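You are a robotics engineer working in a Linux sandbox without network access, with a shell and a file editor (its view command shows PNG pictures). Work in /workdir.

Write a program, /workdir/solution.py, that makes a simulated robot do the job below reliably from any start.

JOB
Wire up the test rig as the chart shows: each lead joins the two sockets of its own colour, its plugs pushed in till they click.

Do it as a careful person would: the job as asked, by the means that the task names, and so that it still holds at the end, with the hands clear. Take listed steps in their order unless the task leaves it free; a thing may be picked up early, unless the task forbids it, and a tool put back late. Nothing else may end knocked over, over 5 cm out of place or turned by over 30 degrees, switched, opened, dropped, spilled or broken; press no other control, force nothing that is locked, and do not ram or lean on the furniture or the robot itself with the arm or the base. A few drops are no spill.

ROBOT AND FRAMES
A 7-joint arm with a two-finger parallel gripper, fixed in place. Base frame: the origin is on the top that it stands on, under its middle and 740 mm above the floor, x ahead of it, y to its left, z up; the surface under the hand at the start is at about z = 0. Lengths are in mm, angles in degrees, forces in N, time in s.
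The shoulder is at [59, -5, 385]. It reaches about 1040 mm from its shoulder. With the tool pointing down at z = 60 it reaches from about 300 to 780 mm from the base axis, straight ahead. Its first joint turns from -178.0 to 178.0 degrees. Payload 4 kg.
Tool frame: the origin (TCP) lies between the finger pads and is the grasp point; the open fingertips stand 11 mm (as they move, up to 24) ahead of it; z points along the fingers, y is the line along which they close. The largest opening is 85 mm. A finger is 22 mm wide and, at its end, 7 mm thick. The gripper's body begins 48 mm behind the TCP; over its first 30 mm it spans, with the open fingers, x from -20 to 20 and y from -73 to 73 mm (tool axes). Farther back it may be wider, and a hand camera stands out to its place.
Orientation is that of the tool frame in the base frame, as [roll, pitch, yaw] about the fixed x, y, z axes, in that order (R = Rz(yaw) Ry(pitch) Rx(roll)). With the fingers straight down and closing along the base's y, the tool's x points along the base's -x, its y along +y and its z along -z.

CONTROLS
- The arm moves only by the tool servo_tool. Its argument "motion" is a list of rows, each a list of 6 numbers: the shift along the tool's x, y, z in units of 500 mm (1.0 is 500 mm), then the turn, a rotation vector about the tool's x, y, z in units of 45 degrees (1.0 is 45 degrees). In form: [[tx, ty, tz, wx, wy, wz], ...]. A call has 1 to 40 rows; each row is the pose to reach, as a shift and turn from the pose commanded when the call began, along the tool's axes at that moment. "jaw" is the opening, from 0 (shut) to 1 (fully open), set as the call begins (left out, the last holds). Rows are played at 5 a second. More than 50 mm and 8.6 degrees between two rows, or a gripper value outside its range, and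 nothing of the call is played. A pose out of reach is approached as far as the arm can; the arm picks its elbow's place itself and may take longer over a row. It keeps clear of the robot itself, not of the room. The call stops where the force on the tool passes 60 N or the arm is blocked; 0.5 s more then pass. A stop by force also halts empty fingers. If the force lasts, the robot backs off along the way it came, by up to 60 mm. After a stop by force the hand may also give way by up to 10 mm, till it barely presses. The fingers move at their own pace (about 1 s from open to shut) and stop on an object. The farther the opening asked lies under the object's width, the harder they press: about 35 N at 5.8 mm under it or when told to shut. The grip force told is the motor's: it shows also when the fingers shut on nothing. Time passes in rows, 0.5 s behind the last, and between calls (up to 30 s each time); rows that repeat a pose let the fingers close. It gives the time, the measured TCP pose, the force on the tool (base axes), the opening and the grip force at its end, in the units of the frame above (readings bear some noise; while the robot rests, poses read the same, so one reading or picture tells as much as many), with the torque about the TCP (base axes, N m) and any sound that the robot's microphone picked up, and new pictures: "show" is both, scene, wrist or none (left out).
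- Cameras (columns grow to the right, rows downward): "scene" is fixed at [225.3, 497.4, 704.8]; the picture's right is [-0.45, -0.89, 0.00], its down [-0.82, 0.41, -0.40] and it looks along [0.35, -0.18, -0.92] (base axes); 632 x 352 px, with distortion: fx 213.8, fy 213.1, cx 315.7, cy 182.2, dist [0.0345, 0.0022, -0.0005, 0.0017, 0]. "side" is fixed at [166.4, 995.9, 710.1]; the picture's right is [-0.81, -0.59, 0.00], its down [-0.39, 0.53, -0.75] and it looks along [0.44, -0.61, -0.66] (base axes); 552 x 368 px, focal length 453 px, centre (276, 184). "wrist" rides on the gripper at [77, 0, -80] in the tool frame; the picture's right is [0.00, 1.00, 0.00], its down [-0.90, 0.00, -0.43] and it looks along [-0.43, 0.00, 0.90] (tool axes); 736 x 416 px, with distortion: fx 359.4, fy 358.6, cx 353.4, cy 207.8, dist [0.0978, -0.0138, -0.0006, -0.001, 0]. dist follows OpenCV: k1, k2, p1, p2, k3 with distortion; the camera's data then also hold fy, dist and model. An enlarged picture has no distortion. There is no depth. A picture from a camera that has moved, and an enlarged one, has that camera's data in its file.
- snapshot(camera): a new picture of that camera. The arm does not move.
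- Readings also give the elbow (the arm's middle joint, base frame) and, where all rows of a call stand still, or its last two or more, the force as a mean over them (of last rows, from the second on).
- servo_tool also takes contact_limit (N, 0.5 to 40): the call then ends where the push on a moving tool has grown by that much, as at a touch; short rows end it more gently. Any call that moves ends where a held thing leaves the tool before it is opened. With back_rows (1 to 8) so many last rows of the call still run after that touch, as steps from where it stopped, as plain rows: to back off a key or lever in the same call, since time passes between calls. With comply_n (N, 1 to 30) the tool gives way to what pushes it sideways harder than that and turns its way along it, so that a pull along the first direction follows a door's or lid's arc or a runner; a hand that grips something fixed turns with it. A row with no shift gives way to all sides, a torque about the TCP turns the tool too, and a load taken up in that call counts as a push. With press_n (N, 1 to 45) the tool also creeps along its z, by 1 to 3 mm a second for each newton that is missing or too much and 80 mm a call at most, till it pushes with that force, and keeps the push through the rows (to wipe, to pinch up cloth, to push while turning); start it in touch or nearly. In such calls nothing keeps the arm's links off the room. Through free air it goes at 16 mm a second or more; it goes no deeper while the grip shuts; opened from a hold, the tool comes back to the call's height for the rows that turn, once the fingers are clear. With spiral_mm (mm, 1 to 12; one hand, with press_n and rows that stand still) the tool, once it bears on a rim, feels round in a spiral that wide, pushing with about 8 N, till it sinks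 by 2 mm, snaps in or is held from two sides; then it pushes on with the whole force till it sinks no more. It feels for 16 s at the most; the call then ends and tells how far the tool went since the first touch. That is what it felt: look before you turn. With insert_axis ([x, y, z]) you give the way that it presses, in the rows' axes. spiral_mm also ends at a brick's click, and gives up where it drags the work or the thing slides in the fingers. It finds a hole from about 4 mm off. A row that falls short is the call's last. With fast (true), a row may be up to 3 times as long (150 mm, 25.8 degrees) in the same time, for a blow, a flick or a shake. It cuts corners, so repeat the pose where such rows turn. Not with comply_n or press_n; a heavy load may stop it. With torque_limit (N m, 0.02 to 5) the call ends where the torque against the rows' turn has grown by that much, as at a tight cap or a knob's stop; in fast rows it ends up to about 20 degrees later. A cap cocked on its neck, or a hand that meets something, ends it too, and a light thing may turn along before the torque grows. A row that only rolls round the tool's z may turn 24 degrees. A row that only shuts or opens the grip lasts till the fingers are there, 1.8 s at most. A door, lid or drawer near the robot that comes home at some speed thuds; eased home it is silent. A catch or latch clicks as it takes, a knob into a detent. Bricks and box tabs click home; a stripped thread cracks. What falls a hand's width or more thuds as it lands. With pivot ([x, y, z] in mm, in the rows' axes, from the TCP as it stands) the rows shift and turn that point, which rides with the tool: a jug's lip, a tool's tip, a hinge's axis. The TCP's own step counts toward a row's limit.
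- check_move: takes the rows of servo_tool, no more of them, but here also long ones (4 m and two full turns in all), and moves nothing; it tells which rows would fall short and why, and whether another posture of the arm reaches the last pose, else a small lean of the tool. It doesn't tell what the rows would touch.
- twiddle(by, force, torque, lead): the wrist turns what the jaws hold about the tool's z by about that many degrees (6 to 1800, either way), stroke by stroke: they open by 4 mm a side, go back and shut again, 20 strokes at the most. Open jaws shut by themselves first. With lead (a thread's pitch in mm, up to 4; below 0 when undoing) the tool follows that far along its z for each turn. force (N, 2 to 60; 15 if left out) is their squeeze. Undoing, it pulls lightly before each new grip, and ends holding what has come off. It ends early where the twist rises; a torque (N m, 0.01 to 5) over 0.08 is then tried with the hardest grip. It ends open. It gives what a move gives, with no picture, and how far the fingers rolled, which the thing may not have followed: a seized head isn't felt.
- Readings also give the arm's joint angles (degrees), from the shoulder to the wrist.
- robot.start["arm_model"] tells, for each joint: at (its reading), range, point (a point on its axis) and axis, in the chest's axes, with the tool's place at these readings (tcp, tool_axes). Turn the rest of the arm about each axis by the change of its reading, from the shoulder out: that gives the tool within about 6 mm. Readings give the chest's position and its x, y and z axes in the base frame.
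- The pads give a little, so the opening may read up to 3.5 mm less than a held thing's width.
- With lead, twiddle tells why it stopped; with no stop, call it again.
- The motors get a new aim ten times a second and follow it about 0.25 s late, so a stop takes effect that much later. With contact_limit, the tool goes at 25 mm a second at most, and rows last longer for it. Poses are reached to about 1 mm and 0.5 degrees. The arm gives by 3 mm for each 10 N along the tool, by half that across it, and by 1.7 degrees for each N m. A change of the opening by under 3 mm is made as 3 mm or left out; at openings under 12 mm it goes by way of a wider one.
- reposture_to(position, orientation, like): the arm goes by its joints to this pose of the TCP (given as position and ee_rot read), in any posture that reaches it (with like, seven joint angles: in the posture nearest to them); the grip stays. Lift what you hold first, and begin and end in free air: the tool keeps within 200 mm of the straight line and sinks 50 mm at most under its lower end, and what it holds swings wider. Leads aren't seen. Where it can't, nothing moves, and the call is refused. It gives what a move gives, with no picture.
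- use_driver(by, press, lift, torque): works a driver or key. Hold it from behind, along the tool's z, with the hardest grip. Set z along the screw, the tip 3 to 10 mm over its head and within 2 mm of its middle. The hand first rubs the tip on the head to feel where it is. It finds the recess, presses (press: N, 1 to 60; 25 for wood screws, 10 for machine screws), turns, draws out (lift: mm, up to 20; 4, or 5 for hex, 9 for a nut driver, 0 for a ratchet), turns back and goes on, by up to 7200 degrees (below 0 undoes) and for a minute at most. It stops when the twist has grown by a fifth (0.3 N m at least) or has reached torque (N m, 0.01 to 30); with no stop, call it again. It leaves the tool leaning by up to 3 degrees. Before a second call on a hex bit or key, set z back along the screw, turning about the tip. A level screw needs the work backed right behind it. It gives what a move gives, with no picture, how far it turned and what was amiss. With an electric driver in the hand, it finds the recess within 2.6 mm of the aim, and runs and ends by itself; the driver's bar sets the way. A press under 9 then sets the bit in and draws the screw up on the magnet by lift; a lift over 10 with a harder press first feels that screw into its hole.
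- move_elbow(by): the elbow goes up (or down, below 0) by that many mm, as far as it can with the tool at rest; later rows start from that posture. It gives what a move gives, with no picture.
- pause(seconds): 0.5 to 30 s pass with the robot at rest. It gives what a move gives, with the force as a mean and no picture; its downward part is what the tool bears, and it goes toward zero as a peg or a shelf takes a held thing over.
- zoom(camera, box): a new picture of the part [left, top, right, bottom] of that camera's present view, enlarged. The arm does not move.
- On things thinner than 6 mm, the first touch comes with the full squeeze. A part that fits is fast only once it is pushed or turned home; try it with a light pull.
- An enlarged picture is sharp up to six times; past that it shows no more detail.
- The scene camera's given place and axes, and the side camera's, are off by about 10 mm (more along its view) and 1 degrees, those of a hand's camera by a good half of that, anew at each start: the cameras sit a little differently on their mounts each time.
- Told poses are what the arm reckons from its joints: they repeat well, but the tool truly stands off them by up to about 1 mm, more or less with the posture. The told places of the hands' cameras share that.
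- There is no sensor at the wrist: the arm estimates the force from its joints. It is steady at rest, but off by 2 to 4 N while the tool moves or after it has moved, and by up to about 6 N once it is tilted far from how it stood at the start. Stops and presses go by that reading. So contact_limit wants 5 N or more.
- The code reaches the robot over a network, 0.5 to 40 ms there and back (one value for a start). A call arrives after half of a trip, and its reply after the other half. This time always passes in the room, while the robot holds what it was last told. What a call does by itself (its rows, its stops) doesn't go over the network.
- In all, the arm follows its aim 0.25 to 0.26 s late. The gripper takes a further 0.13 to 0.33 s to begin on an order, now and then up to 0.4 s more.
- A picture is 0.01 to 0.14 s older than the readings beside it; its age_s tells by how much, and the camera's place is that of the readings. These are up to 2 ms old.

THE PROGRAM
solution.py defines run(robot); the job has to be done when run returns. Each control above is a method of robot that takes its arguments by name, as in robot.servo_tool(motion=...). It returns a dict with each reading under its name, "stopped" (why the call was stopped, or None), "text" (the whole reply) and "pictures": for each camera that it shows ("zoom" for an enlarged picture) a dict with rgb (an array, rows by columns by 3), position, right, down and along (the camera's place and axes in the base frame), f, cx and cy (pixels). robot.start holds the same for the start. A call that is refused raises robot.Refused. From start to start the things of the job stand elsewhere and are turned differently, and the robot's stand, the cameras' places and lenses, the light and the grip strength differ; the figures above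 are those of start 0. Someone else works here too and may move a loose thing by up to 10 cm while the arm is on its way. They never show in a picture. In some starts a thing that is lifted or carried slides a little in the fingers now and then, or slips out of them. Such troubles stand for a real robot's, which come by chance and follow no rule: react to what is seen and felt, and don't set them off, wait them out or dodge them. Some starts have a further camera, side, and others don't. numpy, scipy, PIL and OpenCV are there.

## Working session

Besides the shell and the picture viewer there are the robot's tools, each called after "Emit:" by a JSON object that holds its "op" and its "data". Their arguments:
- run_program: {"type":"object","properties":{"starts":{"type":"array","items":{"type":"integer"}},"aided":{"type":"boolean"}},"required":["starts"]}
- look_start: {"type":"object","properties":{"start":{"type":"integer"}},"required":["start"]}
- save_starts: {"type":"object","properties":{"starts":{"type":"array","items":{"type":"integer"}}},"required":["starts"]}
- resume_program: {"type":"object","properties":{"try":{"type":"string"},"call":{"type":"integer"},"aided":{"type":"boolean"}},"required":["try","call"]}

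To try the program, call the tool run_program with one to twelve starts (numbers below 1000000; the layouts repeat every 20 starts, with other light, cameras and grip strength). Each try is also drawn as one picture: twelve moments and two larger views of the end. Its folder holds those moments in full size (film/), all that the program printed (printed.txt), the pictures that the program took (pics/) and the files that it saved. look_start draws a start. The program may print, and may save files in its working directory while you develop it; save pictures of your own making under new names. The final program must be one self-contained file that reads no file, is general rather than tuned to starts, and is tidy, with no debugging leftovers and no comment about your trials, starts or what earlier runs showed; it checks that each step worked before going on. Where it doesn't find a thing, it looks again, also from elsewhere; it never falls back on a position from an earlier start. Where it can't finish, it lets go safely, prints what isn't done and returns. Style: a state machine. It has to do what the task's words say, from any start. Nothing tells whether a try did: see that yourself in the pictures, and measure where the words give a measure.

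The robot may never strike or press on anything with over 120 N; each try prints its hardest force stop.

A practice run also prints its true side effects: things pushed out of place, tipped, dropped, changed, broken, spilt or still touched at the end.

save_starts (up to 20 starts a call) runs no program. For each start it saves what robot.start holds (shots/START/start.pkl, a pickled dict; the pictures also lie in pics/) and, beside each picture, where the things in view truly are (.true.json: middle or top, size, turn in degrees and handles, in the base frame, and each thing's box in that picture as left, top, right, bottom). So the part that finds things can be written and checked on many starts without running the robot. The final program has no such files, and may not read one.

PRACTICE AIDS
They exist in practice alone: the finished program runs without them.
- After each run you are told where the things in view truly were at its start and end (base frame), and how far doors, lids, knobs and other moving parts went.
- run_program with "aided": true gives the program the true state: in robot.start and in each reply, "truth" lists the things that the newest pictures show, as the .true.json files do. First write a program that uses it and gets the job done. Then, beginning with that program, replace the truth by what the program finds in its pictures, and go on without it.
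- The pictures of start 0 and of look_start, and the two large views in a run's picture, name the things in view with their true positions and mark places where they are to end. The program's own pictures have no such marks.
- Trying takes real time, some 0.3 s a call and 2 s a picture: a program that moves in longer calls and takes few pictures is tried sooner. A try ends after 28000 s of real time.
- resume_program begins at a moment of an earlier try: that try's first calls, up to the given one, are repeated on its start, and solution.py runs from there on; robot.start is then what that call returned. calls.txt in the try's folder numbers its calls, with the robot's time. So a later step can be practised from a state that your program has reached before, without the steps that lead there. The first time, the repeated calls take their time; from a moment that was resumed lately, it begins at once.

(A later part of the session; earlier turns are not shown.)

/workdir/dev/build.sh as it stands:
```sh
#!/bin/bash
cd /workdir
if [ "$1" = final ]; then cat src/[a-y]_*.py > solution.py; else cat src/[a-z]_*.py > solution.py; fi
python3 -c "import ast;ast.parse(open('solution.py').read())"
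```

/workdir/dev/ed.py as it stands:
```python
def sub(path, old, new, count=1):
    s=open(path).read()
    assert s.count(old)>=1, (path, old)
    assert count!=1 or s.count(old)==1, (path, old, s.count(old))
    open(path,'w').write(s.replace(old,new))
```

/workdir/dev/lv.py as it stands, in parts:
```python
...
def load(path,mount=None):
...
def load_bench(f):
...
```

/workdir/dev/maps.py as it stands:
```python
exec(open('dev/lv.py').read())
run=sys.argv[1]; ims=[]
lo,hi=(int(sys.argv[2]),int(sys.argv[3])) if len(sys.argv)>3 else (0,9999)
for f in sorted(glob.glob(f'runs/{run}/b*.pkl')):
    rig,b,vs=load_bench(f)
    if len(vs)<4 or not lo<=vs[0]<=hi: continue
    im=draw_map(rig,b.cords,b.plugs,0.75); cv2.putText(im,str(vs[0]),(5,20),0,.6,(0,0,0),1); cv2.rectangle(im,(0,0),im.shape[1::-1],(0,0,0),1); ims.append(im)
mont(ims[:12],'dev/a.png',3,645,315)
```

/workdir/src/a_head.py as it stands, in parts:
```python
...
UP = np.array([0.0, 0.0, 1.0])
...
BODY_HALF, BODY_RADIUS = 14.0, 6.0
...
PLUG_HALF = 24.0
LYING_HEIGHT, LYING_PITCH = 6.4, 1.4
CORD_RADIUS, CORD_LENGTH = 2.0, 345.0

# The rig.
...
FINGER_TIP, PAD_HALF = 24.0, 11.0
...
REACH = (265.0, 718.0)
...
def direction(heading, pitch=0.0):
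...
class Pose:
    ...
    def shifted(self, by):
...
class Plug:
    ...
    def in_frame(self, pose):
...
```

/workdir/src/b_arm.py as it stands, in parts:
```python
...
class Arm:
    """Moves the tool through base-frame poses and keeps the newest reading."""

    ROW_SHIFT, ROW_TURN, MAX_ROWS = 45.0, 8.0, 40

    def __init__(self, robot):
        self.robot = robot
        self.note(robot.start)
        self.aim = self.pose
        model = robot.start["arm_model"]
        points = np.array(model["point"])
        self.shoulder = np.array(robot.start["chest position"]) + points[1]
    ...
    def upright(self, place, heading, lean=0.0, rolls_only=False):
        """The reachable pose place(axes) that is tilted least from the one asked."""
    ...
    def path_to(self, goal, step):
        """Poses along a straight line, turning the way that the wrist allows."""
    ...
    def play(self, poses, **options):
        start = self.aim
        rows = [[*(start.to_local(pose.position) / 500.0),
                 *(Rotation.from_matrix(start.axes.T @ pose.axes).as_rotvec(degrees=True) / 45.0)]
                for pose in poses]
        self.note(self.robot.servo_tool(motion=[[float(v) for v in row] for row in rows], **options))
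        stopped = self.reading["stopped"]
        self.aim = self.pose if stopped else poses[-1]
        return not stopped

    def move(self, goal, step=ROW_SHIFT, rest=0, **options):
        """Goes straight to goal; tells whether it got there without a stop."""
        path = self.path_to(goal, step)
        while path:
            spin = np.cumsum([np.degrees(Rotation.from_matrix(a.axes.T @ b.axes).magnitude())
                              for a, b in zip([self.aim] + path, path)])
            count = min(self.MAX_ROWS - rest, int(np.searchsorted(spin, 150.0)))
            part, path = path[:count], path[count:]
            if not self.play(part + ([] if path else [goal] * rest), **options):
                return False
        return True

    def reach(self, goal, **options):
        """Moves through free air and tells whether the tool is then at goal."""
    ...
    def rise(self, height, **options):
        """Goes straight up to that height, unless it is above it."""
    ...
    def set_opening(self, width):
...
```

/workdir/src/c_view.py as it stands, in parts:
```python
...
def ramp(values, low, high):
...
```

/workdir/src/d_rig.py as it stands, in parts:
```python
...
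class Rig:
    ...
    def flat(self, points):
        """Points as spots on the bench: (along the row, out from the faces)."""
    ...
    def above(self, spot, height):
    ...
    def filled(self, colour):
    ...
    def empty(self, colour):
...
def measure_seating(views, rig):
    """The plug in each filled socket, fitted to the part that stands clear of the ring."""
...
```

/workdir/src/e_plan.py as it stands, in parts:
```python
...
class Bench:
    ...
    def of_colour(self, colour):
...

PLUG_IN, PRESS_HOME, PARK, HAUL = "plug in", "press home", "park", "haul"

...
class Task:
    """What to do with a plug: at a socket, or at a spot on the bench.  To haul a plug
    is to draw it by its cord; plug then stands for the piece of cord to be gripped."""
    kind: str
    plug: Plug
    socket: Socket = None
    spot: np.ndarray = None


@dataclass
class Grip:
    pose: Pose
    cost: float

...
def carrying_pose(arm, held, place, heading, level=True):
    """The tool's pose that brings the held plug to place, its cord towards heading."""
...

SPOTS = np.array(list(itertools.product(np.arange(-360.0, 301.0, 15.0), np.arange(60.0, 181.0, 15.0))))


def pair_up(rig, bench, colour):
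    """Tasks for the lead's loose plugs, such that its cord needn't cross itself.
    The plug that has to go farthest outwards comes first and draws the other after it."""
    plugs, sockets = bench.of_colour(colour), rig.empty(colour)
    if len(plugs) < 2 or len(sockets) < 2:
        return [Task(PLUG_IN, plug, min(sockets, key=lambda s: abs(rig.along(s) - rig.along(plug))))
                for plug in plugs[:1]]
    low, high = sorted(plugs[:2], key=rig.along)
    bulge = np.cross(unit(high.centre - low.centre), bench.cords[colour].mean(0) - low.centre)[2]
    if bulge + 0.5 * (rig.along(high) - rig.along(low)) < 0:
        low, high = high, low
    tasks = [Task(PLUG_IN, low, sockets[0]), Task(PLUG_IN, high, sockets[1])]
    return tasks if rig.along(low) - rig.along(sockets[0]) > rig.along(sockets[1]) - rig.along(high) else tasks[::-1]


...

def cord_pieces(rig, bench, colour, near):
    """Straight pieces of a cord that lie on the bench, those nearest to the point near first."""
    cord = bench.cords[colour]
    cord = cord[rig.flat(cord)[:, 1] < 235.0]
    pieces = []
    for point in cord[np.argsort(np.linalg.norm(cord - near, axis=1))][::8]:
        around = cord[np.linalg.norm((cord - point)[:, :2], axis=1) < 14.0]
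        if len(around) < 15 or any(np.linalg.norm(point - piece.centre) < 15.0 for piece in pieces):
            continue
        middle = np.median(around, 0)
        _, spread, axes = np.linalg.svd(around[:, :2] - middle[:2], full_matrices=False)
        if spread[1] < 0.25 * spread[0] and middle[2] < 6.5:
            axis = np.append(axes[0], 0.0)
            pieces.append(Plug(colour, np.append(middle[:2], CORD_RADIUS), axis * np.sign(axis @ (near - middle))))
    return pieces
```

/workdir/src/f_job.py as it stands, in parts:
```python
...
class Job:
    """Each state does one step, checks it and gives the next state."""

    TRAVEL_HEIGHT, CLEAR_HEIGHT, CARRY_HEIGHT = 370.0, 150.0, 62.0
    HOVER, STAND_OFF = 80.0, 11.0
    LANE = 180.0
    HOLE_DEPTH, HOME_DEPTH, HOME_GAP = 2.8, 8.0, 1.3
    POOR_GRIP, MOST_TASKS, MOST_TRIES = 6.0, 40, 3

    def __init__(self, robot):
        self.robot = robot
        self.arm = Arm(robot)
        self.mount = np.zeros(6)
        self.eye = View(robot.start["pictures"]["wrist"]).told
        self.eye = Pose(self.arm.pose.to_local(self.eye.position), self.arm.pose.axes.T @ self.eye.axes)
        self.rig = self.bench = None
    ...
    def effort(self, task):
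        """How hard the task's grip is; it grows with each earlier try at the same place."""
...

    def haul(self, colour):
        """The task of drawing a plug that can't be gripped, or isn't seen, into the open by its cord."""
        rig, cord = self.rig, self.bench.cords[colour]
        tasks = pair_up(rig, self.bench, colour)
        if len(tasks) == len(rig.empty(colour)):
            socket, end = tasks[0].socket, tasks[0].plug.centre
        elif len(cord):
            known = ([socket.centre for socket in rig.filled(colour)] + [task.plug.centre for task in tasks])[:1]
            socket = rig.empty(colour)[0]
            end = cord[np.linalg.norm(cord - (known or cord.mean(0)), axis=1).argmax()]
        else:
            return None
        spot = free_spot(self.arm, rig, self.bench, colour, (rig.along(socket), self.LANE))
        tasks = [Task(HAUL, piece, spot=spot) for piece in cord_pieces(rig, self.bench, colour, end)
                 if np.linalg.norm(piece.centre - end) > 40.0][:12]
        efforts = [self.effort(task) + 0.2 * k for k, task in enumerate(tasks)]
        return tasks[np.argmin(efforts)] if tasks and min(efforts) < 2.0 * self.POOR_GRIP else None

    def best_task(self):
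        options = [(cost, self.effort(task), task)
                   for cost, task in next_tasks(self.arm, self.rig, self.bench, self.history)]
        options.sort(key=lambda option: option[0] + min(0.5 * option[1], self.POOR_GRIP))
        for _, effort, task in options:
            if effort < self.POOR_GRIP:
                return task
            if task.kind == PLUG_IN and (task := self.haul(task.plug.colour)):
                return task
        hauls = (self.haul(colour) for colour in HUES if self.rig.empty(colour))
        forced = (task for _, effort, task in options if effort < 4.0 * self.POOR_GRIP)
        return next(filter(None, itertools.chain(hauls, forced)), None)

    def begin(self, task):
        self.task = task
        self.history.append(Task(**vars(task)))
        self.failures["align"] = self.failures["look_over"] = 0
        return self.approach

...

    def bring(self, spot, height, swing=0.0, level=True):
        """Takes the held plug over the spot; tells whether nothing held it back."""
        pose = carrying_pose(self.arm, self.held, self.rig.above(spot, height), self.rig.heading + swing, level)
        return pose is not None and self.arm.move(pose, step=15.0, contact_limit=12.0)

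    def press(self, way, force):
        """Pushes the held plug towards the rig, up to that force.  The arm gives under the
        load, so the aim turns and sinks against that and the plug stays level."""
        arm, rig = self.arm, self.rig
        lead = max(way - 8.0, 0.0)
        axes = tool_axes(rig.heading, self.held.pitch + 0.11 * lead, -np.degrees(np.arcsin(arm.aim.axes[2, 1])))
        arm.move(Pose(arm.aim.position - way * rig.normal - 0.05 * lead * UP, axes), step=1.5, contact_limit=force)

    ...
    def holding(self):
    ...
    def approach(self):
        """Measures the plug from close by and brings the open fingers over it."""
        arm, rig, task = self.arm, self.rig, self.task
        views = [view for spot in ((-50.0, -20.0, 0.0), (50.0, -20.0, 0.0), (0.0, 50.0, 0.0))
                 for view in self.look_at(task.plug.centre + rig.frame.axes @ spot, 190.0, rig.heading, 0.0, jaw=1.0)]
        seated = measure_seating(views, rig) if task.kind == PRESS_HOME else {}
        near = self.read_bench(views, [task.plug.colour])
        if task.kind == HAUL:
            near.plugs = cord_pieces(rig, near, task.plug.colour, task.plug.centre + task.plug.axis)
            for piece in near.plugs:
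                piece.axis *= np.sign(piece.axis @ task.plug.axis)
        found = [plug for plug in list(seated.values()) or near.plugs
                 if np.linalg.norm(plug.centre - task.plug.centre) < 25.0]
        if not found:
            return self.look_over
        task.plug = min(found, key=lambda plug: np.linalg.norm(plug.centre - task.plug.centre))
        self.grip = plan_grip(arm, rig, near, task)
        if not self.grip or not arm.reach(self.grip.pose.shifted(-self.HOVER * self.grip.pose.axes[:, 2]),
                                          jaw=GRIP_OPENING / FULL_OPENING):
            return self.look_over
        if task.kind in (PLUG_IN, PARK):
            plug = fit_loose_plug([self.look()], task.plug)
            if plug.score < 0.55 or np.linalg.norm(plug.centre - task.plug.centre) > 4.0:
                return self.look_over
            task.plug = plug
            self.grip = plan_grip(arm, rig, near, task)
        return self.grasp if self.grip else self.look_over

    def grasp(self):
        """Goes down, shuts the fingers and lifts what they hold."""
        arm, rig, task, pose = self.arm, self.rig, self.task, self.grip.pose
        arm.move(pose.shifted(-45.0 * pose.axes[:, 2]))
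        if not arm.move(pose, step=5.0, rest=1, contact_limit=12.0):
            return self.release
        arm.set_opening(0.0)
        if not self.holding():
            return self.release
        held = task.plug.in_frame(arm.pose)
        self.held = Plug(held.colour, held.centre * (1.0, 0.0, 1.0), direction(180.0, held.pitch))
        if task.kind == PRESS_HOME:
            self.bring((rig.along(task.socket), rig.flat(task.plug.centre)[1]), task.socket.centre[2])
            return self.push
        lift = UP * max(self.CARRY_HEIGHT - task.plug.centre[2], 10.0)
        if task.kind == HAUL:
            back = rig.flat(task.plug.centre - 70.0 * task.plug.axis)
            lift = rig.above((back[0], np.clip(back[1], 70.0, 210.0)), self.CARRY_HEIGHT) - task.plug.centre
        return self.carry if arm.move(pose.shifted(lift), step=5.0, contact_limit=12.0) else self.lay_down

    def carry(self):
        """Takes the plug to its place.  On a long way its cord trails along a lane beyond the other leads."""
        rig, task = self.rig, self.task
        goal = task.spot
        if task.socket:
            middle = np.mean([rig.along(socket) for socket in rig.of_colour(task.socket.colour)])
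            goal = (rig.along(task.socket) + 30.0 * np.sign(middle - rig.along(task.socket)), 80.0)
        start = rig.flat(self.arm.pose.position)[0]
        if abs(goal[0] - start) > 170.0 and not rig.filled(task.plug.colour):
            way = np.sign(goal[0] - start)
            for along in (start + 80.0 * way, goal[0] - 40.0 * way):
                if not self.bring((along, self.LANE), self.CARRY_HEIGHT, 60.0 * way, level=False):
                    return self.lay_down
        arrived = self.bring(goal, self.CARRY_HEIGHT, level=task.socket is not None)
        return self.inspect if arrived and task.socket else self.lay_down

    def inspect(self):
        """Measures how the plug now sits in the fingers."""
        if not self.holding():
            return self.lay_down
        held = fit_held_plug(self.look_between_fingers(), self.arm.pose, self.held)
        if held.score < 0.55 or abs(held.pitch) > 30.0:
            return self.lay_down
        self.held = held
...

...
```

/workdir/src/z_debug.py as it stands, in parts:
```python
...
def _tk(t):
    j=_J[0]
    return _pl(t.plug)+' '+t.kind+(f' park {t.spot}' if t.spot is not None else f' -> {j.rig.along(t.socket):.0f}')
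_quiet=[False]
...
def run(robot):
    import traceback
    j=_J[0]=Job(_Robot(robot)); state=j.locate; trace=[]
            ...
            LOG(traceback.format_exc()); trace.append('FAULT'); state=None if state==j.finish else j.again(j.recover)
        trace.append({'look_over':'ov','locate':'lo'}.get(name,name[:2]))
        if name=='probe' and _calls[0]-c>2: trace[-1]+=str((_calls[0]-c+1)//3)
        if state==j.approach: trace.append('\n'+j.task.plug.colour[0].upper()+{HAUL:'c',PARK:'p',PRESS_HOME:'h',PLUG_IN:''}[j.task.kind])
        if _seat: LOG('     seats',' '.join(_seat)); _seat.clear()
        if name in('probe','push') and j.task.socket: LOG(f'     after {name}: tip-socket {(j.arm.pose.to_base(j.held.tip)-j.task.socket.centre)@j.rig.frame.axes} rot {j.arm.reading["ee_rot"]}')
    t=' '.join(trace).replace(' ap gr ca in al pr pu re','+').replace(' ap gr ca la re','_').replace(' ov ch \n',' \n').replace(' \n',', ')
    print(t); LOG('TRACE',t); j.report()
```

```bash
cd /workdir && mkdir -p dev/old1 && cp src/* dev/old1/ && python3 - <<'E'
exec(open('dev/ed.py').read())
A,B,C,E,F,Z='src/a_head.py','src/b_arm.py','src/c_view.py','src/e_plan.py','src/f_job.py','src/z_debug.py'
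sub(B,'''        self.aim = self.pose if stopped else poses[-1]
''','''        self.aim = self.pose if stopped or "out of reach" in self.reading["text"] else poses[-1]
''')
sub(B,'''        path = self.path_to(goal, step)
        while path:
            spin = np.cumsum([np.degrees(Rotation.from_matrix(a.axes.T @ b.axes).magnitude())
                              for a, b in zip([self.aim] + path, path)])
            count = min(self.MAX_ROWS - rest, int(np.searchsorted(spin, 150.0)))
            part, path = path[:count], path[count:]
            if not self.play(part + ([] if path else [goal] * rest), **options):
                return False
        return True
''','''        for _ in range(self.MAX_CALLS):
            path = self.path_to(goal, step)
            spin = np.cumsum([np.degrees(Rotation.from_matrix(a.axes.T @ b.axes).magnitude())
                              for a, b in zip([self.aim] + path, path)])
            count = min(self.MAX_ROWS - rest, int(np.searchsorted(spin, 150.0)))
            if count == len(path):
                return self.play(path + [goal] * rest, **options)
            if not self.play(path[:count], **options):
                break
        return False
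''')
sub(B,'ROW_SHIFT, ROW_TURN, MAX_ROWS = 45.0, 8.0, 40','ROW_SHIFT, ROW_TURN, MAX_ROWS, MAX_CALLS = 45.0, 8.0, 40, 5')
sub(A,'''CORD_RADIUS, CORD_LENGTH = 2.0, 345.0
''','''
# A lead.  Held by one plug at HANG_HEIGHT, it just touches the bench, HANG_OUT behind that plug.
CORD_RADIUS, CORD_LENGTH = 2.0, 345.0
HANG_HEIGHT, HANG_OUT = 365.0, 72.0
''')
s=open(E).read()
s=s.replace('''PLUG_IN, PRESS_HOME, PARK, HAUL = "plug in", "press home", "park", "haul"''','''LAY_IN, PLUG_IN, PRESS_HOME, PARK, HAUL = "lay in", "plug in", "press home", "park", "haul"''')
s=s.replace('''    """What to do with a plug: at a socket, or at a spot on the bench.  To haul a plug
    is to draw it by its cord; plug then stands for the piece of cord to be gripped."""
''','''    """LAY_IN: lift the whole lead by the plug, land its other end at spot, and push the plug in.
    PLUG_IN: push in the plug of a lead whose other end is in.
    PRESS_HOME: push on a plug that stands proud of its socket.
    PARK: move the plug out of the way, to spot.
    HAUL: lift the lead by its cord and lay it out; plug stands for the piece of cord."""
''')
s=s.replace('''        if task.socket:
            held = plug.in_frame(pose)''','''        if task.kind not in (PARK, HAUL):
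            held = plug.in_frame(pose)''')
s=s[:s.index('def pair_up')]+'''def socket_for(rig, bench, plug):
    """The socket for a loose plug.  A cord keeps its bend, so the plug from
    which it bends to the right belongs in the left socket."""
    to_middle = bench.cords[plug.colour].mean(0) - plug.centre
    others = [other for other in bench.of_colour(plug.colour)[:2] if other is not plug]
    bend = np.cross(others[0].centre - plug.centre if others else plug.axis, to_middle)[2]
    return rig.empty(plug.colour)[0 if bend > 0 else -1]


def clear_of_wired(rig, colour, spots):
    """By how much plugs at the spots keep out of the loop that the lead makes once it is plugged in."""
    low, high = (rig.along(socket) for socket in rig.of_colour(colour))
    half = (high - low) / 2.0 + 10.0
    radius = min(half, 85.0)
    depth = BODY_HALF + PLUG_HALF + (CORD_LENGTH - high + low) / 2.0 + 0.43 * radius
    beyond = abs(spots - ((low + high) / 2.0, 0.0)) - (half - radius, depth - radius)
    return np.linalg.norm(np.maximum(beyond, 0.0), axis=1) - radius - 18.0


def clear_of_loose(rig, bench, colour, spots):
    """By how much the spots keep out of the loop that the lead makes while it is loose."""
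    cord = rig.flat(bench.cords[colour])
    cord = cord[cord[:, 1] > 15.0]
    if len(cord) < 100 or rig.filled(colour):
        return np.full(len(spots), np.inf)
    sides = ConvexHull(cord).equations
    return (spots @ sides[:, :2].T + sides[:, 2]).max(1)


def spot_costs(arm, rig, bench, colour, axis=(0.0, 1.0)):
    """How badly each of SPOTS suits a plug that lies along axis: for other
    leads near it, above all raised ones, and for the arm's reach."""
    others = np.concatenate([cord for c, cord in bench.cords.items() if c != colour] + [[UP * 50.0]])

    def room(points):
        tree = cKDTree(rig.flat(points))
        return np.minimum.reduce([tree.query(SPOTS + np.multiply(axis, k))[0] for k in (-18.0, 0.0, 18.0)])

    distance = np.linalg.norm(SPOTS - rig.flat(arm.shoulder), axis=1)
    return (1.5 * ramp(room(others), 34.0, 8.0) + 1.5 * ramp(room(others[others[:, 2] > 12.0]), 44.0, 12.0)
            + 3.0 * ramp(distance, REACH[1] - 10.0, REACH[1] + 70.0))


def free_spot(arm, rig, bench, colour, near):
    """A spot near the given one where a plug can lie clear of the other leads."""
    costs = spot_costs(arm, rig, bench, colour) + np.linalg.norm(SPOTS - near, axis=1) / 45.0
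    for socket in rig.filled(colour):
        costs += 10.0 * (np.linalg.norm(SPOTS - rig.flat(socket.centre), axis=1) > LYING_SPAN)
    return SPOTS[costs.argmin()]


def landing(arm, rig, bench, socket, history):
    """The cost and the best spot, not tried before, for a lead's loose end while its other end is in the socket."""
    other = next(s for s in rig.of_colour(socket.colour) if s is not socket)
    offsets = SPOTS - rig.flat(socket.centre)
    costs = spot_costs(arm, rig, bench, socket.colour, (1.0, 0.0)) + np.linalg.norm(
        SPOTS - (rig.along(other), 150.0), axis=1) / 300.0
    for task in history:
        if task.kind == LAY_IN and task.socket is socket:
            costs += 0.6 * ramp(np.linalg.norm(SPOTS - task.spot, axis=1), 50.0, 10.0)
    fits = ((offsets[:, 0] * np.sign(rig.along(other) - rig.along(socket)) > 120.0)
            & (offsets[:, 1] > 100.0) & (np.linalg.norm(offsets, axis=1) < LYING_SPAN))
    return costs[fits].min(), SPOTS[fits][costs[fits].argmin()]


def parking(arm, rig, bench, colour, earlier):
    """The cost of having a lead wait for the earlier ones, and the first task that prepares for it, if any.
    Its plugs must not lie on a lead that is lifted, and one of them must stay uncovered."""
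    plugs = sorted(bench.of_colour(colour)[:2], key=rig.along)
    if len(plugs) < 2 or not earlier:
        return 0.0, None
    now = rig.flat([plug.centre for plug in plugs])
    upset = np.min([clear_of_loose(rig, bench, other, now) for other in earlier], 0) < 0.0
    covered = np.min([clear_of_wired(rig, other, now) for other in earlier], 0) < 0.0
    if not upset.any() and not covered.all():
        return 0.5 * covered.sum(), None
    free = np.min([np.minimum(clear_of_wired(rig, other, SPOTS), clear_of_loose(rig, bench, other, SPOTS))
                   for other in HUES if other in earlier or rig.filled(other)], 0) > 10.0
    suit = spot_costs(arm, rig, bench, colour)[free] + ramp(SPOTS[free, 1], 140.0, 260.0)
    places = [np.vstack([spot, SPOTS[free]]) for spot in now]
    costs = [np.append(stay, 1.0 + suit + np.linalg.norm(SPOTS[free] - spot, axis=1) / 200.0)
             for spot, stay in zip(now, np.where(upset, np.inf, 0.5 * covered))]
    apart = places[1][None] - places[0][:, None]
    total = costs[0][:, None] + costs[1][None] + abs(apart[..., 1]) / 200.0
    total[(apart[..., 0] < 50.0) | (np.linalg.norm(apart, axis=2) > 220.0)] = total[0, 0] = np.inf
    picks = np.unravel_index(total.argmin(), total.shape)
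    if total[picks] > 8.0:
        return 8.0, None
    first = max((k for k in (0, 1) if picks[k]), key=lambda k: abs(places[k][picks[k], 0] - now[1 - k, 0]))
    return total[picks], Task(PARK, plugs[first], spot=places[first][picks[first]])


'''+s[s.index('def cord_pieces'):].replace('''def cord_pieces(rig, bench, colour, near):
    """Straight pieces of a cord that lie on the bench, those nearest to the point near first."""
''','''def cord_pieces(rig, bench, colour):
    """Straight pieces of a cord that lie on the bench."""
''').replace('cord[np.argsort(np.linalg.norm(cord - near, axis=1))][::8]','cord[::8]').replace('''            axis = np.append(axes[0], 0.0)
            pieces.append(Plug(colour, np.append(middle[:2], CORD_RADIUS), axis * np.sign(axis @ (near - middle))))
''','''            axis = np.append(axes[0], 0.0)
            pieces.append(Plug(colour, np.append(middle[:2], CORD_RADIUS), axis * np.sign(-axis @ rig.normal)))
''')+'''

def finishing_tasks(arm, rig, bench, history, colour):
    """(cost, task) for a lead that has one end in: plug in the other, or else take it out and lay it anew."""
    for plug in bench.of_colour(colour)[:1]:
        yield 0.0, Task(PLUG_IN, plug, rig.empty(colour)[0])
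    socket = rig.filled(colour)[0]
    seated = Plug(colour, socket.centre + BODY_HALF * rig.normal, -rig.normal)
    yield 2.5, Task(LAY_IN, seated, socket, landing(arm, rig, bench, socket, history)[1])


def starting_tasks(arm, rig, bench, history, colour):
    """(cost, task) for a loose lead: lay it in by either plug, or else haul it into the open."""
    landings = {socket: landing(arm, rig, bench, socket, history) for socket in rig.empty(colour)}
    for plug in bench.of_colour(colour)[:2]:
        socket = socket_for(rig, bench, plug)
        yield 0.5 * landings[socket][0], Task(LAY_IN, plug, socket, landings[socket][1])
    socket = min(landings, key=lambda s: landings[s][0])
    for piece in cord_pieces(rig, bench, colour):
        yield 4.5, Task(HAUL, piece, socket, landings[socket][1])


def next_tasks(arm, rig, bench, history):
    """(cost, task) for each way to go on.  A lead that has been begun is best finished first.
    The others are ordered so as to cover few loose plugs, and what is still in the way is parked."""
    begun = [colour for colour in HUES if rig.filled(colour) and rig.empty(colour)]
    for colour in begun:
        yield from finishing_tasks(arm, rig, bench, history, colour)
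    loose = [colour for colour in HUES if not rig.filled(colour)]
    parked = collections.Counter(task.plug.colour for task in history if task.kind == PARK)
    park = functools.lru_cache(None)(lambda colour, earlier: parking(arm, rig, bench, colour, earlier))
    costs = {order: sum(park(colour, frozenset(order[:k]))[0] for k, colour in enumerate(order))
             for order in itertools.permutations(loose)}
    for first in loose:
        order = min((order for order in costs if order[0] == first), key=costs.get)
        cost = costs[order] - min(costs.values()) + 7.0 * bool(begun)
        blockers = [park(colour, frozenset(order[:k]))[1] for k, colour in enumerate(order)
                    if k and parked[colour] < 4 and park(colour, frozenset([first]))[1]]
        blockers = [task for task in blockers if task]
        yield from ((cost + 0.3, task) for task in blockers)
        for more, task in starting_tasks(arm, rig, bench, history, first):
            yield cost + more + 5.0 * bool(blockers), task
'''
s=s.replace('''np.arange(60.0, 181.0, 15.0))))
''','''np.arange(60.0, 181.0, 15.0))))
LYING_SPAN = 0.8 * CORD_LENGTH
''')
open(E,'w').write(s)

s=open(F).read()
a,b=s.index('    def haul(self'),s.index('    def begin(self')
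s=s[:a]+'''    def best_task(self):
        best, least = None, self.HOPELESS
        for cost, task in sorted(next_tasks(self.arm, self.rig, self.bench, self.history), key=lambda pair: pair[0]):
            if cost < least and (total := cost + 0.5 * self.effort(task)) < least:
                best, least = task, total
        return best

'''+s[b:]
s=s.replace('''    TRAVEL_HEIGHT, CLEAR_HEIGHT, CARRY_HEIGHT = 370.0, 150.0, 62.0
    HOVER, STAND_OFF = 80.0, 11.0
    LANE = 180.0
''','''    TRAVEL_HEIGHT, CLEAR_HEIGHT, LIFT_HEIGHT, CARRY_HEIGHT = 370.0, 150.0, 100.0, 62.0
    HOVER, STAND_OFF = 80.0, 11.0
''').replace('POOR_GRIP, MOST_TASKS, MOST_TRIES = 6.0, 40, 3','HOPELESS, MOST_TASKS, MOST_TRIES = 25.0, 40, 3')
a,b=s.index('    def bring(self'),s.index('    def press(self')
s=s[:a]+'''    def bring(self, spot, height, level=True):
        """Takes the held plug over the spot; tells whether nothing held it back."""
        pose = carrying_pose(self.arm, self.held, self.rig.above(spot, height), self.rig.heading, level)
        return pose is not None and self.arm.move(pose, step=15.0, contact_limit=12.0)

    def dangle(self, spot, height, **options):
        """Takes the top of the hanging lead over the spot; tells whether nothing held it back."""
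        place = self.rig.above(spot, height)
        pose = self.arm.upright(lambda axes: place - axes @ self.held.centre, self.rig.heading)
        return pose is not None and self.arm.move(pose, step=20.0, **options)

'''+s[b:]
s=s.replace('''        seated = measure_seating(views, rig) if task.kind == PRESS_HOME else {}
''','''        seated = measure_seating(views, rig) if task.seated else {}
''').replace('''            near.plugs = cord_pieces(rig, near, task.plug.colour, task.plug.centre + task.plug.axis)
            for piece in near.plugs:
                piece.axis *= np.sign(piece.axis @ task.plug.axis)
''','''            near.plugs = cord_pieces(rig, near, task.plug.colour)
''').replace('''        if task.kind in (PLUG_IN, PARK):
            plug = fit_loose''','''        if task.kind != HAUL and not task.seated:
            plug = fit_loose''')
a,b=s.index('    def grasp(self'),s.index('    def inspect(self')
s=s[:a]+'''    def grasp(self):
        """Goes down and shuts the fingers."""
        arm, rig, task, pose = self.arm, self.rig, self.task, self.grip.pose
        arm.move(pose.shifted(-45.0 * pose.axes[:, 2]))
        if not arm.move(pose, step=5.0, rest=1, contact_limit=12.0):
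            return self.release
        arm.set_opening(0.0)
        if not self.holding():
            return self.release
        held = task.plug.in_frame(arm.pose)
        self.held = Plug(held.colour, held.centre * (1.0, 0.0, 1.0), direction(180.0, held.pitch))
        if task.kind == PRESS_HOME:
            self.bring((rig.along(task.socket), rig.flat(task.plug.centre)[1]), task.socket.centre[2])
            return self.push
        return self.unplug if task.seated else self.lift

    def unplug(self):
        """Draws the plug straight out of its socket."""
        if not self.arm.move(self.arm.aim.shifted(35.0 * self.rig.normal), step=3.0, contact_limit=22.0):
            return self.release
        self.task.socket.filled = False
        return self.lift

    def lift(self):
        """Takes what the fingers hold straight up, above the other leads."""
        if not self.arm.rise(self.LIFT_HEIGHT + FINGER_TIP, step=8.0, contact_limit=12.0):
            return self.lay_down
        return self.hoist if self.task.kind in (LAY_IN, HAUL) else self.carry

    def hoist(self):
        """Lifts the lead till it hangs free, which draws it out of the others and lets it untwist."""
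        along = self.rig.flat(self.arm.pose.position)[0]
        free = self.dangle((0.75 * along, 100.0), HANG_HEIGHT + 55.0, contact_limit=12.0)
        return self.lay_out if free and self.holding() else self.lay_down

    def lay_out(self):
        """Stands the hanging end on the bench, tips it over and pays out the cord towards the socket."""
        task = self.task
        along = self.rig.along(task.socket)
        way = np.array([np.sign(along - task.spot[0]), 0.0])
        top = task.spot - 35.0 * way - (0.0, HANG_OUT - 5.0)
        if not self.dangle(top, HANG_HEIGHT + 55.0, rest=4, contact_limit=12.0):
            return self.lay_down
        for spot, height in ((top, HANG_HEIGHT), (top + 150.0 * way, 220.0), ((along, 80.0), 90.0)):
            if not self.dangle(spot, height):
                return self.lay_down
        return self.lay_down if task.kind == HAUL else self.carry

    def carry(self):
        """Takes the plug to its spot, or to a place before its socket."""
        rig, task = self.rig, self.task
        if task.kind == PARK:
            self.bring(task.spot, self.CARRY_HEIGHT, level=False)
            return self.lay_down
        middle = np.mean([rig.along(socket) for socket in rig.of_colour(task.socket.colour)])
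        goal = (rig.along(task.socket) + 30.0 * np.sign(middle - rig.along(task.socket)), 80.0)
        return self.inspect if self.bring(goal, self.CARRY_HEIGHT) else self.lay_down

'''+s[b:]
open(F,'w').write(s)
sub(E,'''    spot: np.ndarray = None

''','''    spot: np.ndarray = None

    @property
    def seated(self):
        return self.socket is not None and self.socket.filled

''')
sub(Z,"+(f' park {t.spot}' if t.spot is not None else f' -> {j.rig.along(t.socket):.0f}')","+(f' spot {t.spot}' if t.spot is not None else '')+(f' -> {j.rig.along(t.socket):.0f}' if t.socket else '')")
sub(Z,"{HAUL:'c',PARK:'p',PRESS_HOME:'h',PLUG_IN:''}[j.task.kind]","{HAUL:'c',PARK:'p',PRESS_HOME:'h',PLUG_IN:'2',LAY_IN:'u' if j.task.seated else '1'}[j.task.kind]")
sub(Z,"'locate':'lo'}","'locate':'lo','lay_out':'out'}")
sub(Z,".replace(' ap gr ca in al pr pu re','+').replace(' ap gr ca la re','_')",".replace(' ap gr li ho out ca',' H').replace(' ap gr un li ho out ca',' H').replace(' ap gr li ca',' L').replace(' H in al pr pu re','+').replace(' L in al pr pu re','+').replace('p L la re','p')")
E
dev/build.sh; cat > dev/plan.py <<'E'
exec(open('dev/lv.py').read())
np.set_printoptions(precision=0,suppress=True)
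class R:
    def __init__(s,n): s.start=pickle.load(open(f'shots/{n}/start.pkl','rb'))
def job(n,f):
    j=Job(R(n)); j.rig,j.bench,_=load_bench(f); return j
def tk(j,t): return t and f'{t.kind} {t.plug.colour}{j.rig.flat(t.plug.centre)} spot {t.spot} -> {j.rig.along(t.socket) if t.socket else 0:.0f}'
if __name__=='__main__':
  for s in range(20):
    ds=sorted(d for d in glob.glob(f'runs/01[234]_start{s}')+glob.glob(f'runs/008_start{s}') if glob.glob(d+'/b*.pkl'))
    j=job(s,sorted(glob.glob(ds[-1]+'/b*.pkl'))[0]); t0=time.time(); t=j.best_task()
    o=sorted(next_tasks(j.arm,j.rig,j.bench,[]),key=lambda p:p[0])[:4]
    print(s,tk(j,t),f'{time.time()-t0:.1f}s |',' '.join(f'{c:.1f}:{t.kind[0]}{t.plug.colour[0]}{j.rig.along(t.plug):.0f}' for c,t in o))
E
python3 dev/plan.py
```

```text
0 lay in red[ 74. 121.] spot [-15. 150.] -> 160 0.3s | 0.1:lr74 0.5:lr6 0.7:ly231 1.1:ly164
1 lay in yellow[150.  57.] spot [-30. 165.] -> -160 0.4s | 0.1:ly215 0.4:ly150 0.6:lr108 0.7:lr31
2 park blue[-247.  119.] spot [-270.  120.] -> 0 0.4s | 0.3:pb-247 0.6:lr90 1.4:pg-140 2.2:lr21
3 lay in red[ 2. 65.] spot [195. 105.] -> 66 0.3s | 0.5:lr2 0.6:ly265 0.7:lr71 1.0:ly198
4 lay in green[-87.  63.] spot [-30. 150.] -> -260 0.3s | 0.0:lg-87 0.2:lg-17 0.2:ly227 0.7:ly165
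5 lay in green[-158.   49.] spot [-45. 150.] -> -260 0.3s | 0.0:lg-158 0.2:lg-88 0.6:lr84 0.7:lr16
6 lay in red[70. 88.] spot [ 30. 150.] -> 160 0.3s | 0.1:lr70 0.1:lg-110 0.2:lg-53 1.2:lr1
7 lay in red[61. 91.] spot [ 30. 150.] -> 160 0.4s | 0.1:lr61 0.4:pb-172 0.7:lr-8 0.8:py227
8 park green[-44.  64.] spot [-15.  75.] -> 0 0.4s | 0.3:pb-230 0.6:pg-44 0.6:lr114 2.0:lr46
9 lay in green[-149.   65.] spot [-75. 120.] -> -260 0.3s | 0.1:lg-149 0.2:lg-88 0.6:lr67 1.8:lr-4
10 lay in green[-117.   60.] spot [-30. 150.] -> -260 0.3s | 0.0:lg-117 0.1:lg-51 0.1:lr61 1.1:lr8
11 lay in green[-104.  106.] spot [-45. 150.] -> -260 0.2s | 0.0:lg-104 0.1:lr83 0.1:lg-40 0.2:lr14
12 lay in red[ 62. 100.] spot [ 30. 150.] -> 160 0.3s | 0.1:lr62 0.1:lg-83 0.2:lg-148 0.6:lb-193
13 lay in red[122.  45.] spot [ 30. 150.] -> 160 0.4s | 0.1:lr122 0.4:lr55 2.0:pr55 2.7:pb-155
14 lay in red[106.  81.] spot [ 30. 150.] -> 160 0.4s | 0.0:lg-111 0.1:lr106 0.1:lg-56 1.6:pg-56
15 park red[30. 90.] spot [  0. 105.] -> 0 0.4s | 0.3:pb-270 0.3:pr30 0.7:pg-75 0.7:py97
16 lay in red[ 66. 117.] spot [ 30. 120.] -> 160 0.3s | 0.1:lr66 0.1:lr-3 0.6:lb-220 0.7:lb-151
17 lay in red[ 54. 123.] spot [225. 105.] -> 66 0.2s | 0.2:lr54 0.5:lr116 1.0:ly173 1.4:ly240
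18 lay in green[-107.  100.] spot [-30. 150.] -> -260 0.3s | 0.0:lg-107 0.1:lr117 0.1:lg-43 0.9:lr52
19 lay in green[-68. 124.] spot [-45. 135.] -> -260 0.3s | 0.0:lg-68 0.1:lg4 0.2:ly245 0.5:ly178
```

```bash
cd /workdir && python3 - <<'E'
exec(open('dev/ed.py').read())
E='src/e_plan.py'
sub(E,'''    costs = {order: sum(park(colour, frozenset(order[:k]))[0] for k, colour in enumerate(order))
             for order in itertools.permutations(loose)}
''','''    way = {colour: abs(sum(rig.along(plug) - rig.along(socket)
                           for plug, socket in zip(bench.of_colour(colour), rig.of_colour(colour)))) for colour in loose}
    costs = {order: sum(park(colour, frozenset(order[:k]))[0] - k * way[colour] / 2000.0
                        for k, colour in enumerate(order)) for order in itertools.permutations(loose)}
''')
sub(E,'return 0.5 * covered.sum(), None','return 0.8 * covered.sum(), None')
sub(E,'np.inf, 0.5 * covered','np.inf, 0.8 * covered')
sub(E,'''    The others are ordered so as to cover few loose plugs, and what is still in the way is parked."""''','''    The others are ordered so as to cover few loose plugs, those near their sockets first,
    and what is still in the way is parked."""''')
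E
dev/build.sh; python3 dev/plan.py
```

```text
0 lay in red[ 74. 121.] spot [-15. 150.] -> 160 0.3s | 0.1:lr74 0.5:lr6 1.4:ly231 1.8:ly164
1 lay in yellow[150.  57.] spot [-30. 165.] -> -160 0.4s | 0.1:ly215 0.4:ly150 0.4:pb-239 0.4:lr108
2 park blue[-247.  119.] spot [-270.  120.] -> 0 0.4s | 0.3:pb-247 0.6:lr90 2.3:pg-140 2.3:lr21
3 lay in red[ 2. 65.] spot [195. 105.] -> 66 0.3s | 0.5:lr2 0.7:lr71 1.4:ly265 1.8:ly198
4 lay in green[-87.  63.] spot [-30. 150.] -> -260 0.3s | 0.0:lg-87 0.2:lg-17 0.7:lr115 0.7:ly227
5 lay in green[-158.   49.] spot [-45. 150.] -> -260 0.3s | 0.0:lg-158 0.2:lg-88 0.6:lr84 0.8:lr16
6 lay in red[70. 88.] spot [ 30. 150.] -> 160 0.3s | 0.1:lr70 0.1:lg-110 0.2:lg-53 1.2:lr1
7 lay in red[61. 91.] spot [ 30. 150.] -> 160 0.4s | 0.1:lr61 0.3:pb-172 0.7:lr-8 1.2:py227
8 lay in red[114.  55.] spot [ 30. 105.] -> 160 0.5s | 0.3:pb-230 0.6:lr114 1.4:pg-44 2.1:lr46
9 lay in green[-149.   65.] spot [-75. 120.] -> -260 0.3s | 0.1:lg-149 0.2:lg-88 0.7:lr67 1.9:lr-4
10 lay in green[-117.   60.] spot [-30. 150.] -> -260 0.3s | 0.0:lg-117 0.1:lg-51 0.1:lr61 1.1:lr8
11 lay in green[-104.  106.] spot [-45. 150.] -> -260 0.2s | 0.0:lg-104 0.1:lr83 0.1:lg-40 0.2:lr14
12 lay in red[ 62. 100.] spot [ 30. 150.] -> 160 0.3s | 0.1:lr62 0.3:lg-83 0.3:lg-148 0.6:lr-6
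13 lay in red[122.  45.] spot [ 30. 150.] -> 160 0.4s | 0.1:lr122 0.4:lr55 2.5:pr55 2.5:pb-155
14 lay in red[106.  81.] spot [ 30. 150.] -> 160 0.4s | 0.0:lg-111 0.1:lr106 0.2:lg-56 1.7:lr37
15 park blue[-270.   47.] spot [-300.   75.] -> 0 0.4s | 0.3:pb-270 1.0:py97 1.1:pr30 1.2:pg-75
16 lay in red[ 66. 117.] spot [ 30. 120.] -> 160 0.3s | 0.1:lr66 0.1:lr-3 1.2:lb-220 1.2:lb-151
17 lay in red[ 54. 123.] spot [225. 105.] -> 66 0.2s | 0.2:lr54 0.5:lr116 1.8:ly173 2.1:pb-234
18 lay in green[-107.  100.] spot [-30. 150.] -> -260 0.3s | 0.1:lg-107 0.1:lr117 0.1:lg-43 0.9:lr52
19 lay in green[-68. 124.] spot [-45. 135.] -> -260 0.2s | 0.0:lg-68 0.1:lg4 0.6:ly245 0.7:lr36
```

Emit:
{"op": "run_program", "data": {"starts": [14,9,12,18], "aided": true}}

```text
start 14: the program ran to its end; ended at 635 s after 350 calls; force stops 0; side effects: none; picture: runs/018_start14/film.png
truly, at the start (base frame, mm): blue lead middle [289.0, 490.0, 3.0]; blue plug middle [257.0, 389.0, 7.0], turned 144.0 degrees; blue plug middle [202.0, 433.0, 6.0], turned 144.0 degrees; red lead middle [550.0, 482.0, 3.0]; red plug middle [575.0, 380.0, 6.0], turned 175.0 degrees; red plug middle [507.0, 386.0, 6.0], turned 175.0 degrees; yellow lead middle [706.0, 486.0, 3.0]; yellow plug middle [739.0, 386.0, 6.0], turned 179.0 degrees; yellow plug middle [669.0, 388.0, 6.0], turned 179.0 degrees; green lead middle [329.0, 462.0, 4.0]; green plug middle [414.0, 402.0, 6.0], turned -146.0 degrees; green plug middle [359.0, 360.0, 6.0], turned -144.0 degrees; wiring chart middle [412.0, 41.0, 133.0], turned -171.0 degrees
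truly, at the end (base frame, mm): blue lead middle [613.0, 396.0, 17.0]; blue plug middle [730.0, 313.0, 40.0], turned -179.0 degrees; blue plug middle [492.0, 313.0, 40.0], turned 180.0 degrees; red lead middle [604.0, 398.0, 19.0]; red plug middle [630.0, 313.0, 40.0], turned -180.0 degrees; red plug middle [536.0, 313.0, 40.0], turned -180.0 degrees; yellow lead middle [358.0, 409.0, 17.0]; yellow plug middle [404.0, 313.0, 40.0], turned -180.0 degrees; yellow plug middle [310.0, 313.0, 40.0], turned -180.0 degrees; green lead middle [330.0, 394.0, 17.0]; green plug middle [448.0, 313.0, 40.0], turned -180.0 degrees; green plug middle [210.0, 313.0, 40.0], turned 180.0 degrees; wiring chart middle [412.0, 41.0, 133.0], turned -171.0 degrees
lo su, R1+, R2+, G1+, G2+, Y1 H in la re, Y1+, Y2+, B1+, B2+ ov ve fi

start 9: the program ran to its end; ended at 556 s after 324 calls; force stops 0; side effects: none; picture: runs/018_start9/film.png
truly, at the start (base frame, mm): blue lead middle [237.0, 518.0, 2.0]; blue plug middle [254.0, 414.0, 6.0], turned 171.0 degrees; blue plug middle [186.0, 425.0, 6.0], turned 171.0 degrees; red lead middle [472.0, 506.0, 4.0]; red plug middle [537.0, 417.0, 6.0], turned -164.0 degrees; red plug middle [466.0, 406.0, 6.0], turned -160.0 degrees; yellow lead middle [706.0, 455.0, 3.0]; yellow plug middle [712.0, 351.0, 6.0], turned 164.0 degrees; yellow plug middle [645.0, 369.0, 6.0], turned 164.0 degrees; green lead middle [377.0, 450.0, 4.0]; green plug middle [382.0, 343.0, 6.0], turned 168.0 degrees; green plug middle [321.0, 364.0, 6.0], turned 165.0 degrees; wiring chart middle [405.0, 13.0, 133.0], turned 168.0 degrees
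truly, at the end (base frame, mm): blue lead middle [607.0, 396.0, 23.0]; blue plug middle [730.0, 313.0, 40.0], turned -180.0 degrees; blue plug middle [492.0, 313.0, 40.0], turned 180.0 degrees; red lead middle [583.0, 409.0, 17.0]; red plug middle [630.0, 313.0, 40.0], turned -180.0 degrees; red plug middle [536.0, 313.0, 40.0], turned -180.0 degrees; yellow lead middle [355.0, 410.0, 19.0]; yellow plug middle [404.0, 313.0, 40.0], turned -180.0 degrees; yellow plug middle [310.0, 313.0, 40.0], turned -180.0 degrees; green lead middle [330.0, 394.0, 16.0]; green plug middle [448.0, 313.0, 40.0], turned -180.0 degrees; green plug middle [210.0, 313.0, 40.0], turned 180.0 degrees
lo su, G1+, G2+, R1+, R2+, Y1+, Y2+, B1+, B2+ ov ve fi

start 12: the program ran to its end; ended at 603 s after 353 calls; force stops 0; side effects: none; picture: runs/018_start12/film.png
truly, at the start (base frame, mm): blue lead middle [192.0, 555.0, 0.0]; blue plug middle [277.0, 493.0, 6.0], turned -145.0 degrees; blue plug middle [220.0, 454.0, 6.0], turned -145.0 degrees; red lead middle [456.0, 470.0, 4.0]; red plug middle [533.0, 399.0, 6.0], turned -156.0 degrees; red plug middle [464.0, 362.0, 6.0], turned -157.0 degrees; yellow lead middle [694.0, 549.0, 0.0]; yellow plug middle [714.0, 446.0, 6.0], turned 172.0 degrees; yellow plug middle [647.0, 455.0, 6.0], turned 172.0 degrees; green lead middle [370.0, 468.0, 4.0]; green plug middle [386.0, 361.0, 6.0], turned 171.0 degrees; green plug middle [321.0, 381.0, 6.0], turned 173.0 degrees; wiring chart middle [589.0, 103.0, 133.0], turned -176.0 degrees
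truly, at the end (base frame, mm): blue lead middle [607.0, 396.0, 23.0]; blue plug middle [730.0, 313.0, 40.0], turned -179.0 degrees; blue plug middle [492.0, 313.0, 40.0], turned 180.0 degrees; red lead middle [581.0, 409.0, 16.0]; red plug middle [630.0, 313.0, 40.0], turned -180.0 degrees; red plug middle [536.0, 313.0, 40.0], turned -180.0 degrees; yellow lead middle [354.0, 410.0, 19.0]; yellow plug middle [404.0, 313.0, 40.0], turned -180.0 degrees; yellow plug middle [310.0, 313.0, 39.0], turned 180.0 degrees; green lead middle [333.0, 394.0, 18.0]; green plug middle [448.0, 313.0, 40.0], turned -180.0 degrees; green plug middle [210.0, 313.0, 40.0], turned 180.0 degrees
lo su, R1+, R2+, G1 H in la re, B1+, B2+, G1+, G2+, Y1+, Y2+ ov ve fi

start 18: the program ran to its end; ended at 569 s after 323 calls; force stops 0; side effects: none; picture: runs/018_start18/film.png
truly, at the start (base frame, mm): blue lead middle [112.0, 453.0, 3.0]; blue plug middle [181.0, 373.0, 6.0], turned -158.0 degrees; blue plug middle [117.0, 348.0, 6.0], turned -158.0 degrees; red lead middle [538.0, 493.0, 3.0]; red plug middle [537.0, 388.0, 6.0], turned 160.0 degrees; red plug middle [472.0, 412.0, 6.0], turned 160.0 degrees; yellow lead middle [695.0, 462.0, 3.0]; yellow plug middle [684.0, 358.0, 6.0], turned 155.0 degrees; yellow plug middle [622.0, 387.0, 6.0], turned 155.0 degrees; green lead middle [306.0, 503.0, 3.0]; green plug middle [377.0, 425.0, 6.0], turned -157.0 degrees; green plug middle [313.0, 398.0, 6.0], turned -157.0 degrees; wiring chart middle [456.0, 91.0, 133.0], turned 178.0 degrees
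truly, at the end (base frame, mm): blue lead middle [557.0, 396.0, 23.0]; blue plug middle [680.0, 313.0, 40.0], turned -179.0 degrees; blue plug middle [442.0, 313.0, 40.0], turned 180.0 degrees; red lead middle [535.0, 409.0, 17.0]; red plug middle [580.0, 313.0, 40.0], turned -180.0 degrees; red plug middle [486.0, 313.0, 40.0], turned -180.0 degrees; yellow lead middle [308.0, 409.0, 19.0]; yellow plug middle [354.0, 313.0, 40.0], turned -180.0 degrees; yellow plug middle [260.0, 313.0, 40.0], turned 180.0 degrees; green lead middle [280.0, 394.0, 16.0]; green plug middle [398.0, 313.0, 40.0], turned -180.0 degrees; green plug middle [160.0, 313.0, 40.0], turned 180.0 degrees; wiring chart middle [456.0, 91.0, 133.0], turned 178.0 degrees
lo su, G1+, G2+, R1+, R2+, Y1+, Y2+, B1+, B2+ ov ve fi
```

```bash
cd /workdir && python3 dev/maps.py 018_start14 && cp dev/a.png dev/c.png && python3 dev/maps.py 018_start12; grep -h "fit_held\|LIMIT\|pop\|thud" runs/018_start1[24]/log.txt | grep -v "heard snap" | grep fit_held | cut -c1-150
```

```text
     fit_held_plug v25 [-4.6 -0.  19.1] p-1.5 -> [-4.2  0.5 19.1] p-1.5 sc0.96 TRUE [-2.9 -0.6 19.1] p-1
     fit_held_plug v35 [-5.   0.  19.1] p-1.4 -> [-5.7  0.6 19.1] p-1.3 sc0.95 TRUE [-4.8 -0.3 19.4] p-1
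     fit_held_plug v45 [-5.3  0.  19.3] p-1.8 -> [-8.2  0.7 19.3] p-6.6 sc1.00 TRUE [-6.  -0.6 19.1] p-1
     fit_held_plug v54 [-5.9 -0.  19.5] p-1.6 -> [-5.4  0.2 19.5] p-1.6 sc0.99 TRUE [-3.7 -0.1 19.9] p-2
     fit_held_plug v64 [-4.6  0.  19.7] p-1.4 -> [-4.   0.7 19.7] p-1.4 sc0.98 TRUE [-2.1 -0.6 19.6] p-2
     fit_held_plug v74 [-4.1  0.  18. ] p-1.4 -> [-4.6  0.6 18. ] p-1.5 sc1.00 TRUE [-3.3 -0.5 18.1] p-1
     fit_held_plug v84 [-5.1  0.  19.7] p-1.2 -> [-6.6  0.8 19.7] p-1.4 sc0.96 TRUE [-4.7 -0.3 19.6] p-1
     fit_held_plug v94 [-5.5 -0.  22.1] p-1.4 -> [-5.7  0.6 22.1] p-1.5 sc0.95 TRUE [-4.7 -0.3 22.5] p-1
     fit_held_plug v104 [-5.6 -0.  20. ] p-1.3 -> [-6.3  0.4 20. ] p-1.3 sc0.95 TRUE [-4.  -0.3 19.1] p-1
     fit_held_plug v24 [-4.8  0.  19.1] p-1.3 -> [-5.2  0.3 19.1] p-1.3 sc1.00 TRUE [-5.2 -0.5 19.1] p-1
     fit_held_plug v34 [-4.2  0.  18.8] p-1.5 -> [-4.5  0.3 18.8] p-1.6 sc1.00 TRUE [-3.9 -0.1 18.7] p-1
     fit_held_plug v44 [-4.4  0.  18.5] p-1.4 -> [-4.9  0.1 18.5] p-1.8 sc0.94 TRUE [-4.2 -0.5 18.6] p-2
     fit_held_plug v54 [-4.7 -0.  18.7] p-1.3 -> [-4.7  0.5 18.7] p-1.5 sc1.00 TRUE [-4.2 -0.2 18.5] p-0
     fit_held_plug v64 [-5.3  0.  21.3] p-13.2 -> [-5.1  0.1 21.3] p-13.2 sc1.00 TRUE [-5.5 -0.1 21.4] p-13
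     fit_held_plug v73 [-4.7  0.  18.8] p-1.2 -> [-5.4  0.  18.8] p-1.3 sc1.00 TRUE [-4.9  0.  18.4] p-1
     fit_held_plug v83 [-4.7  0.  18.5] p-1.4 -> [-5.1  0.7 18.5] p4.5 sc1.00 TRUE [-3.9 -0.2 16.5] p5
     fit_held_plug v93 [-5.1  0.  19.8] p-1.4 -> [-5.6  0.2 19.8] p-1.6 sc1.00 TRUE [-5.5 -0.6 19.3] p-1
     fit_held_plug v103 [-4.5  0.  20.4] p6.6 -> [-4.1  0.1 20.4] p6.8 sc1.00 TRUE [-3.5  0.  19.9] p9
```

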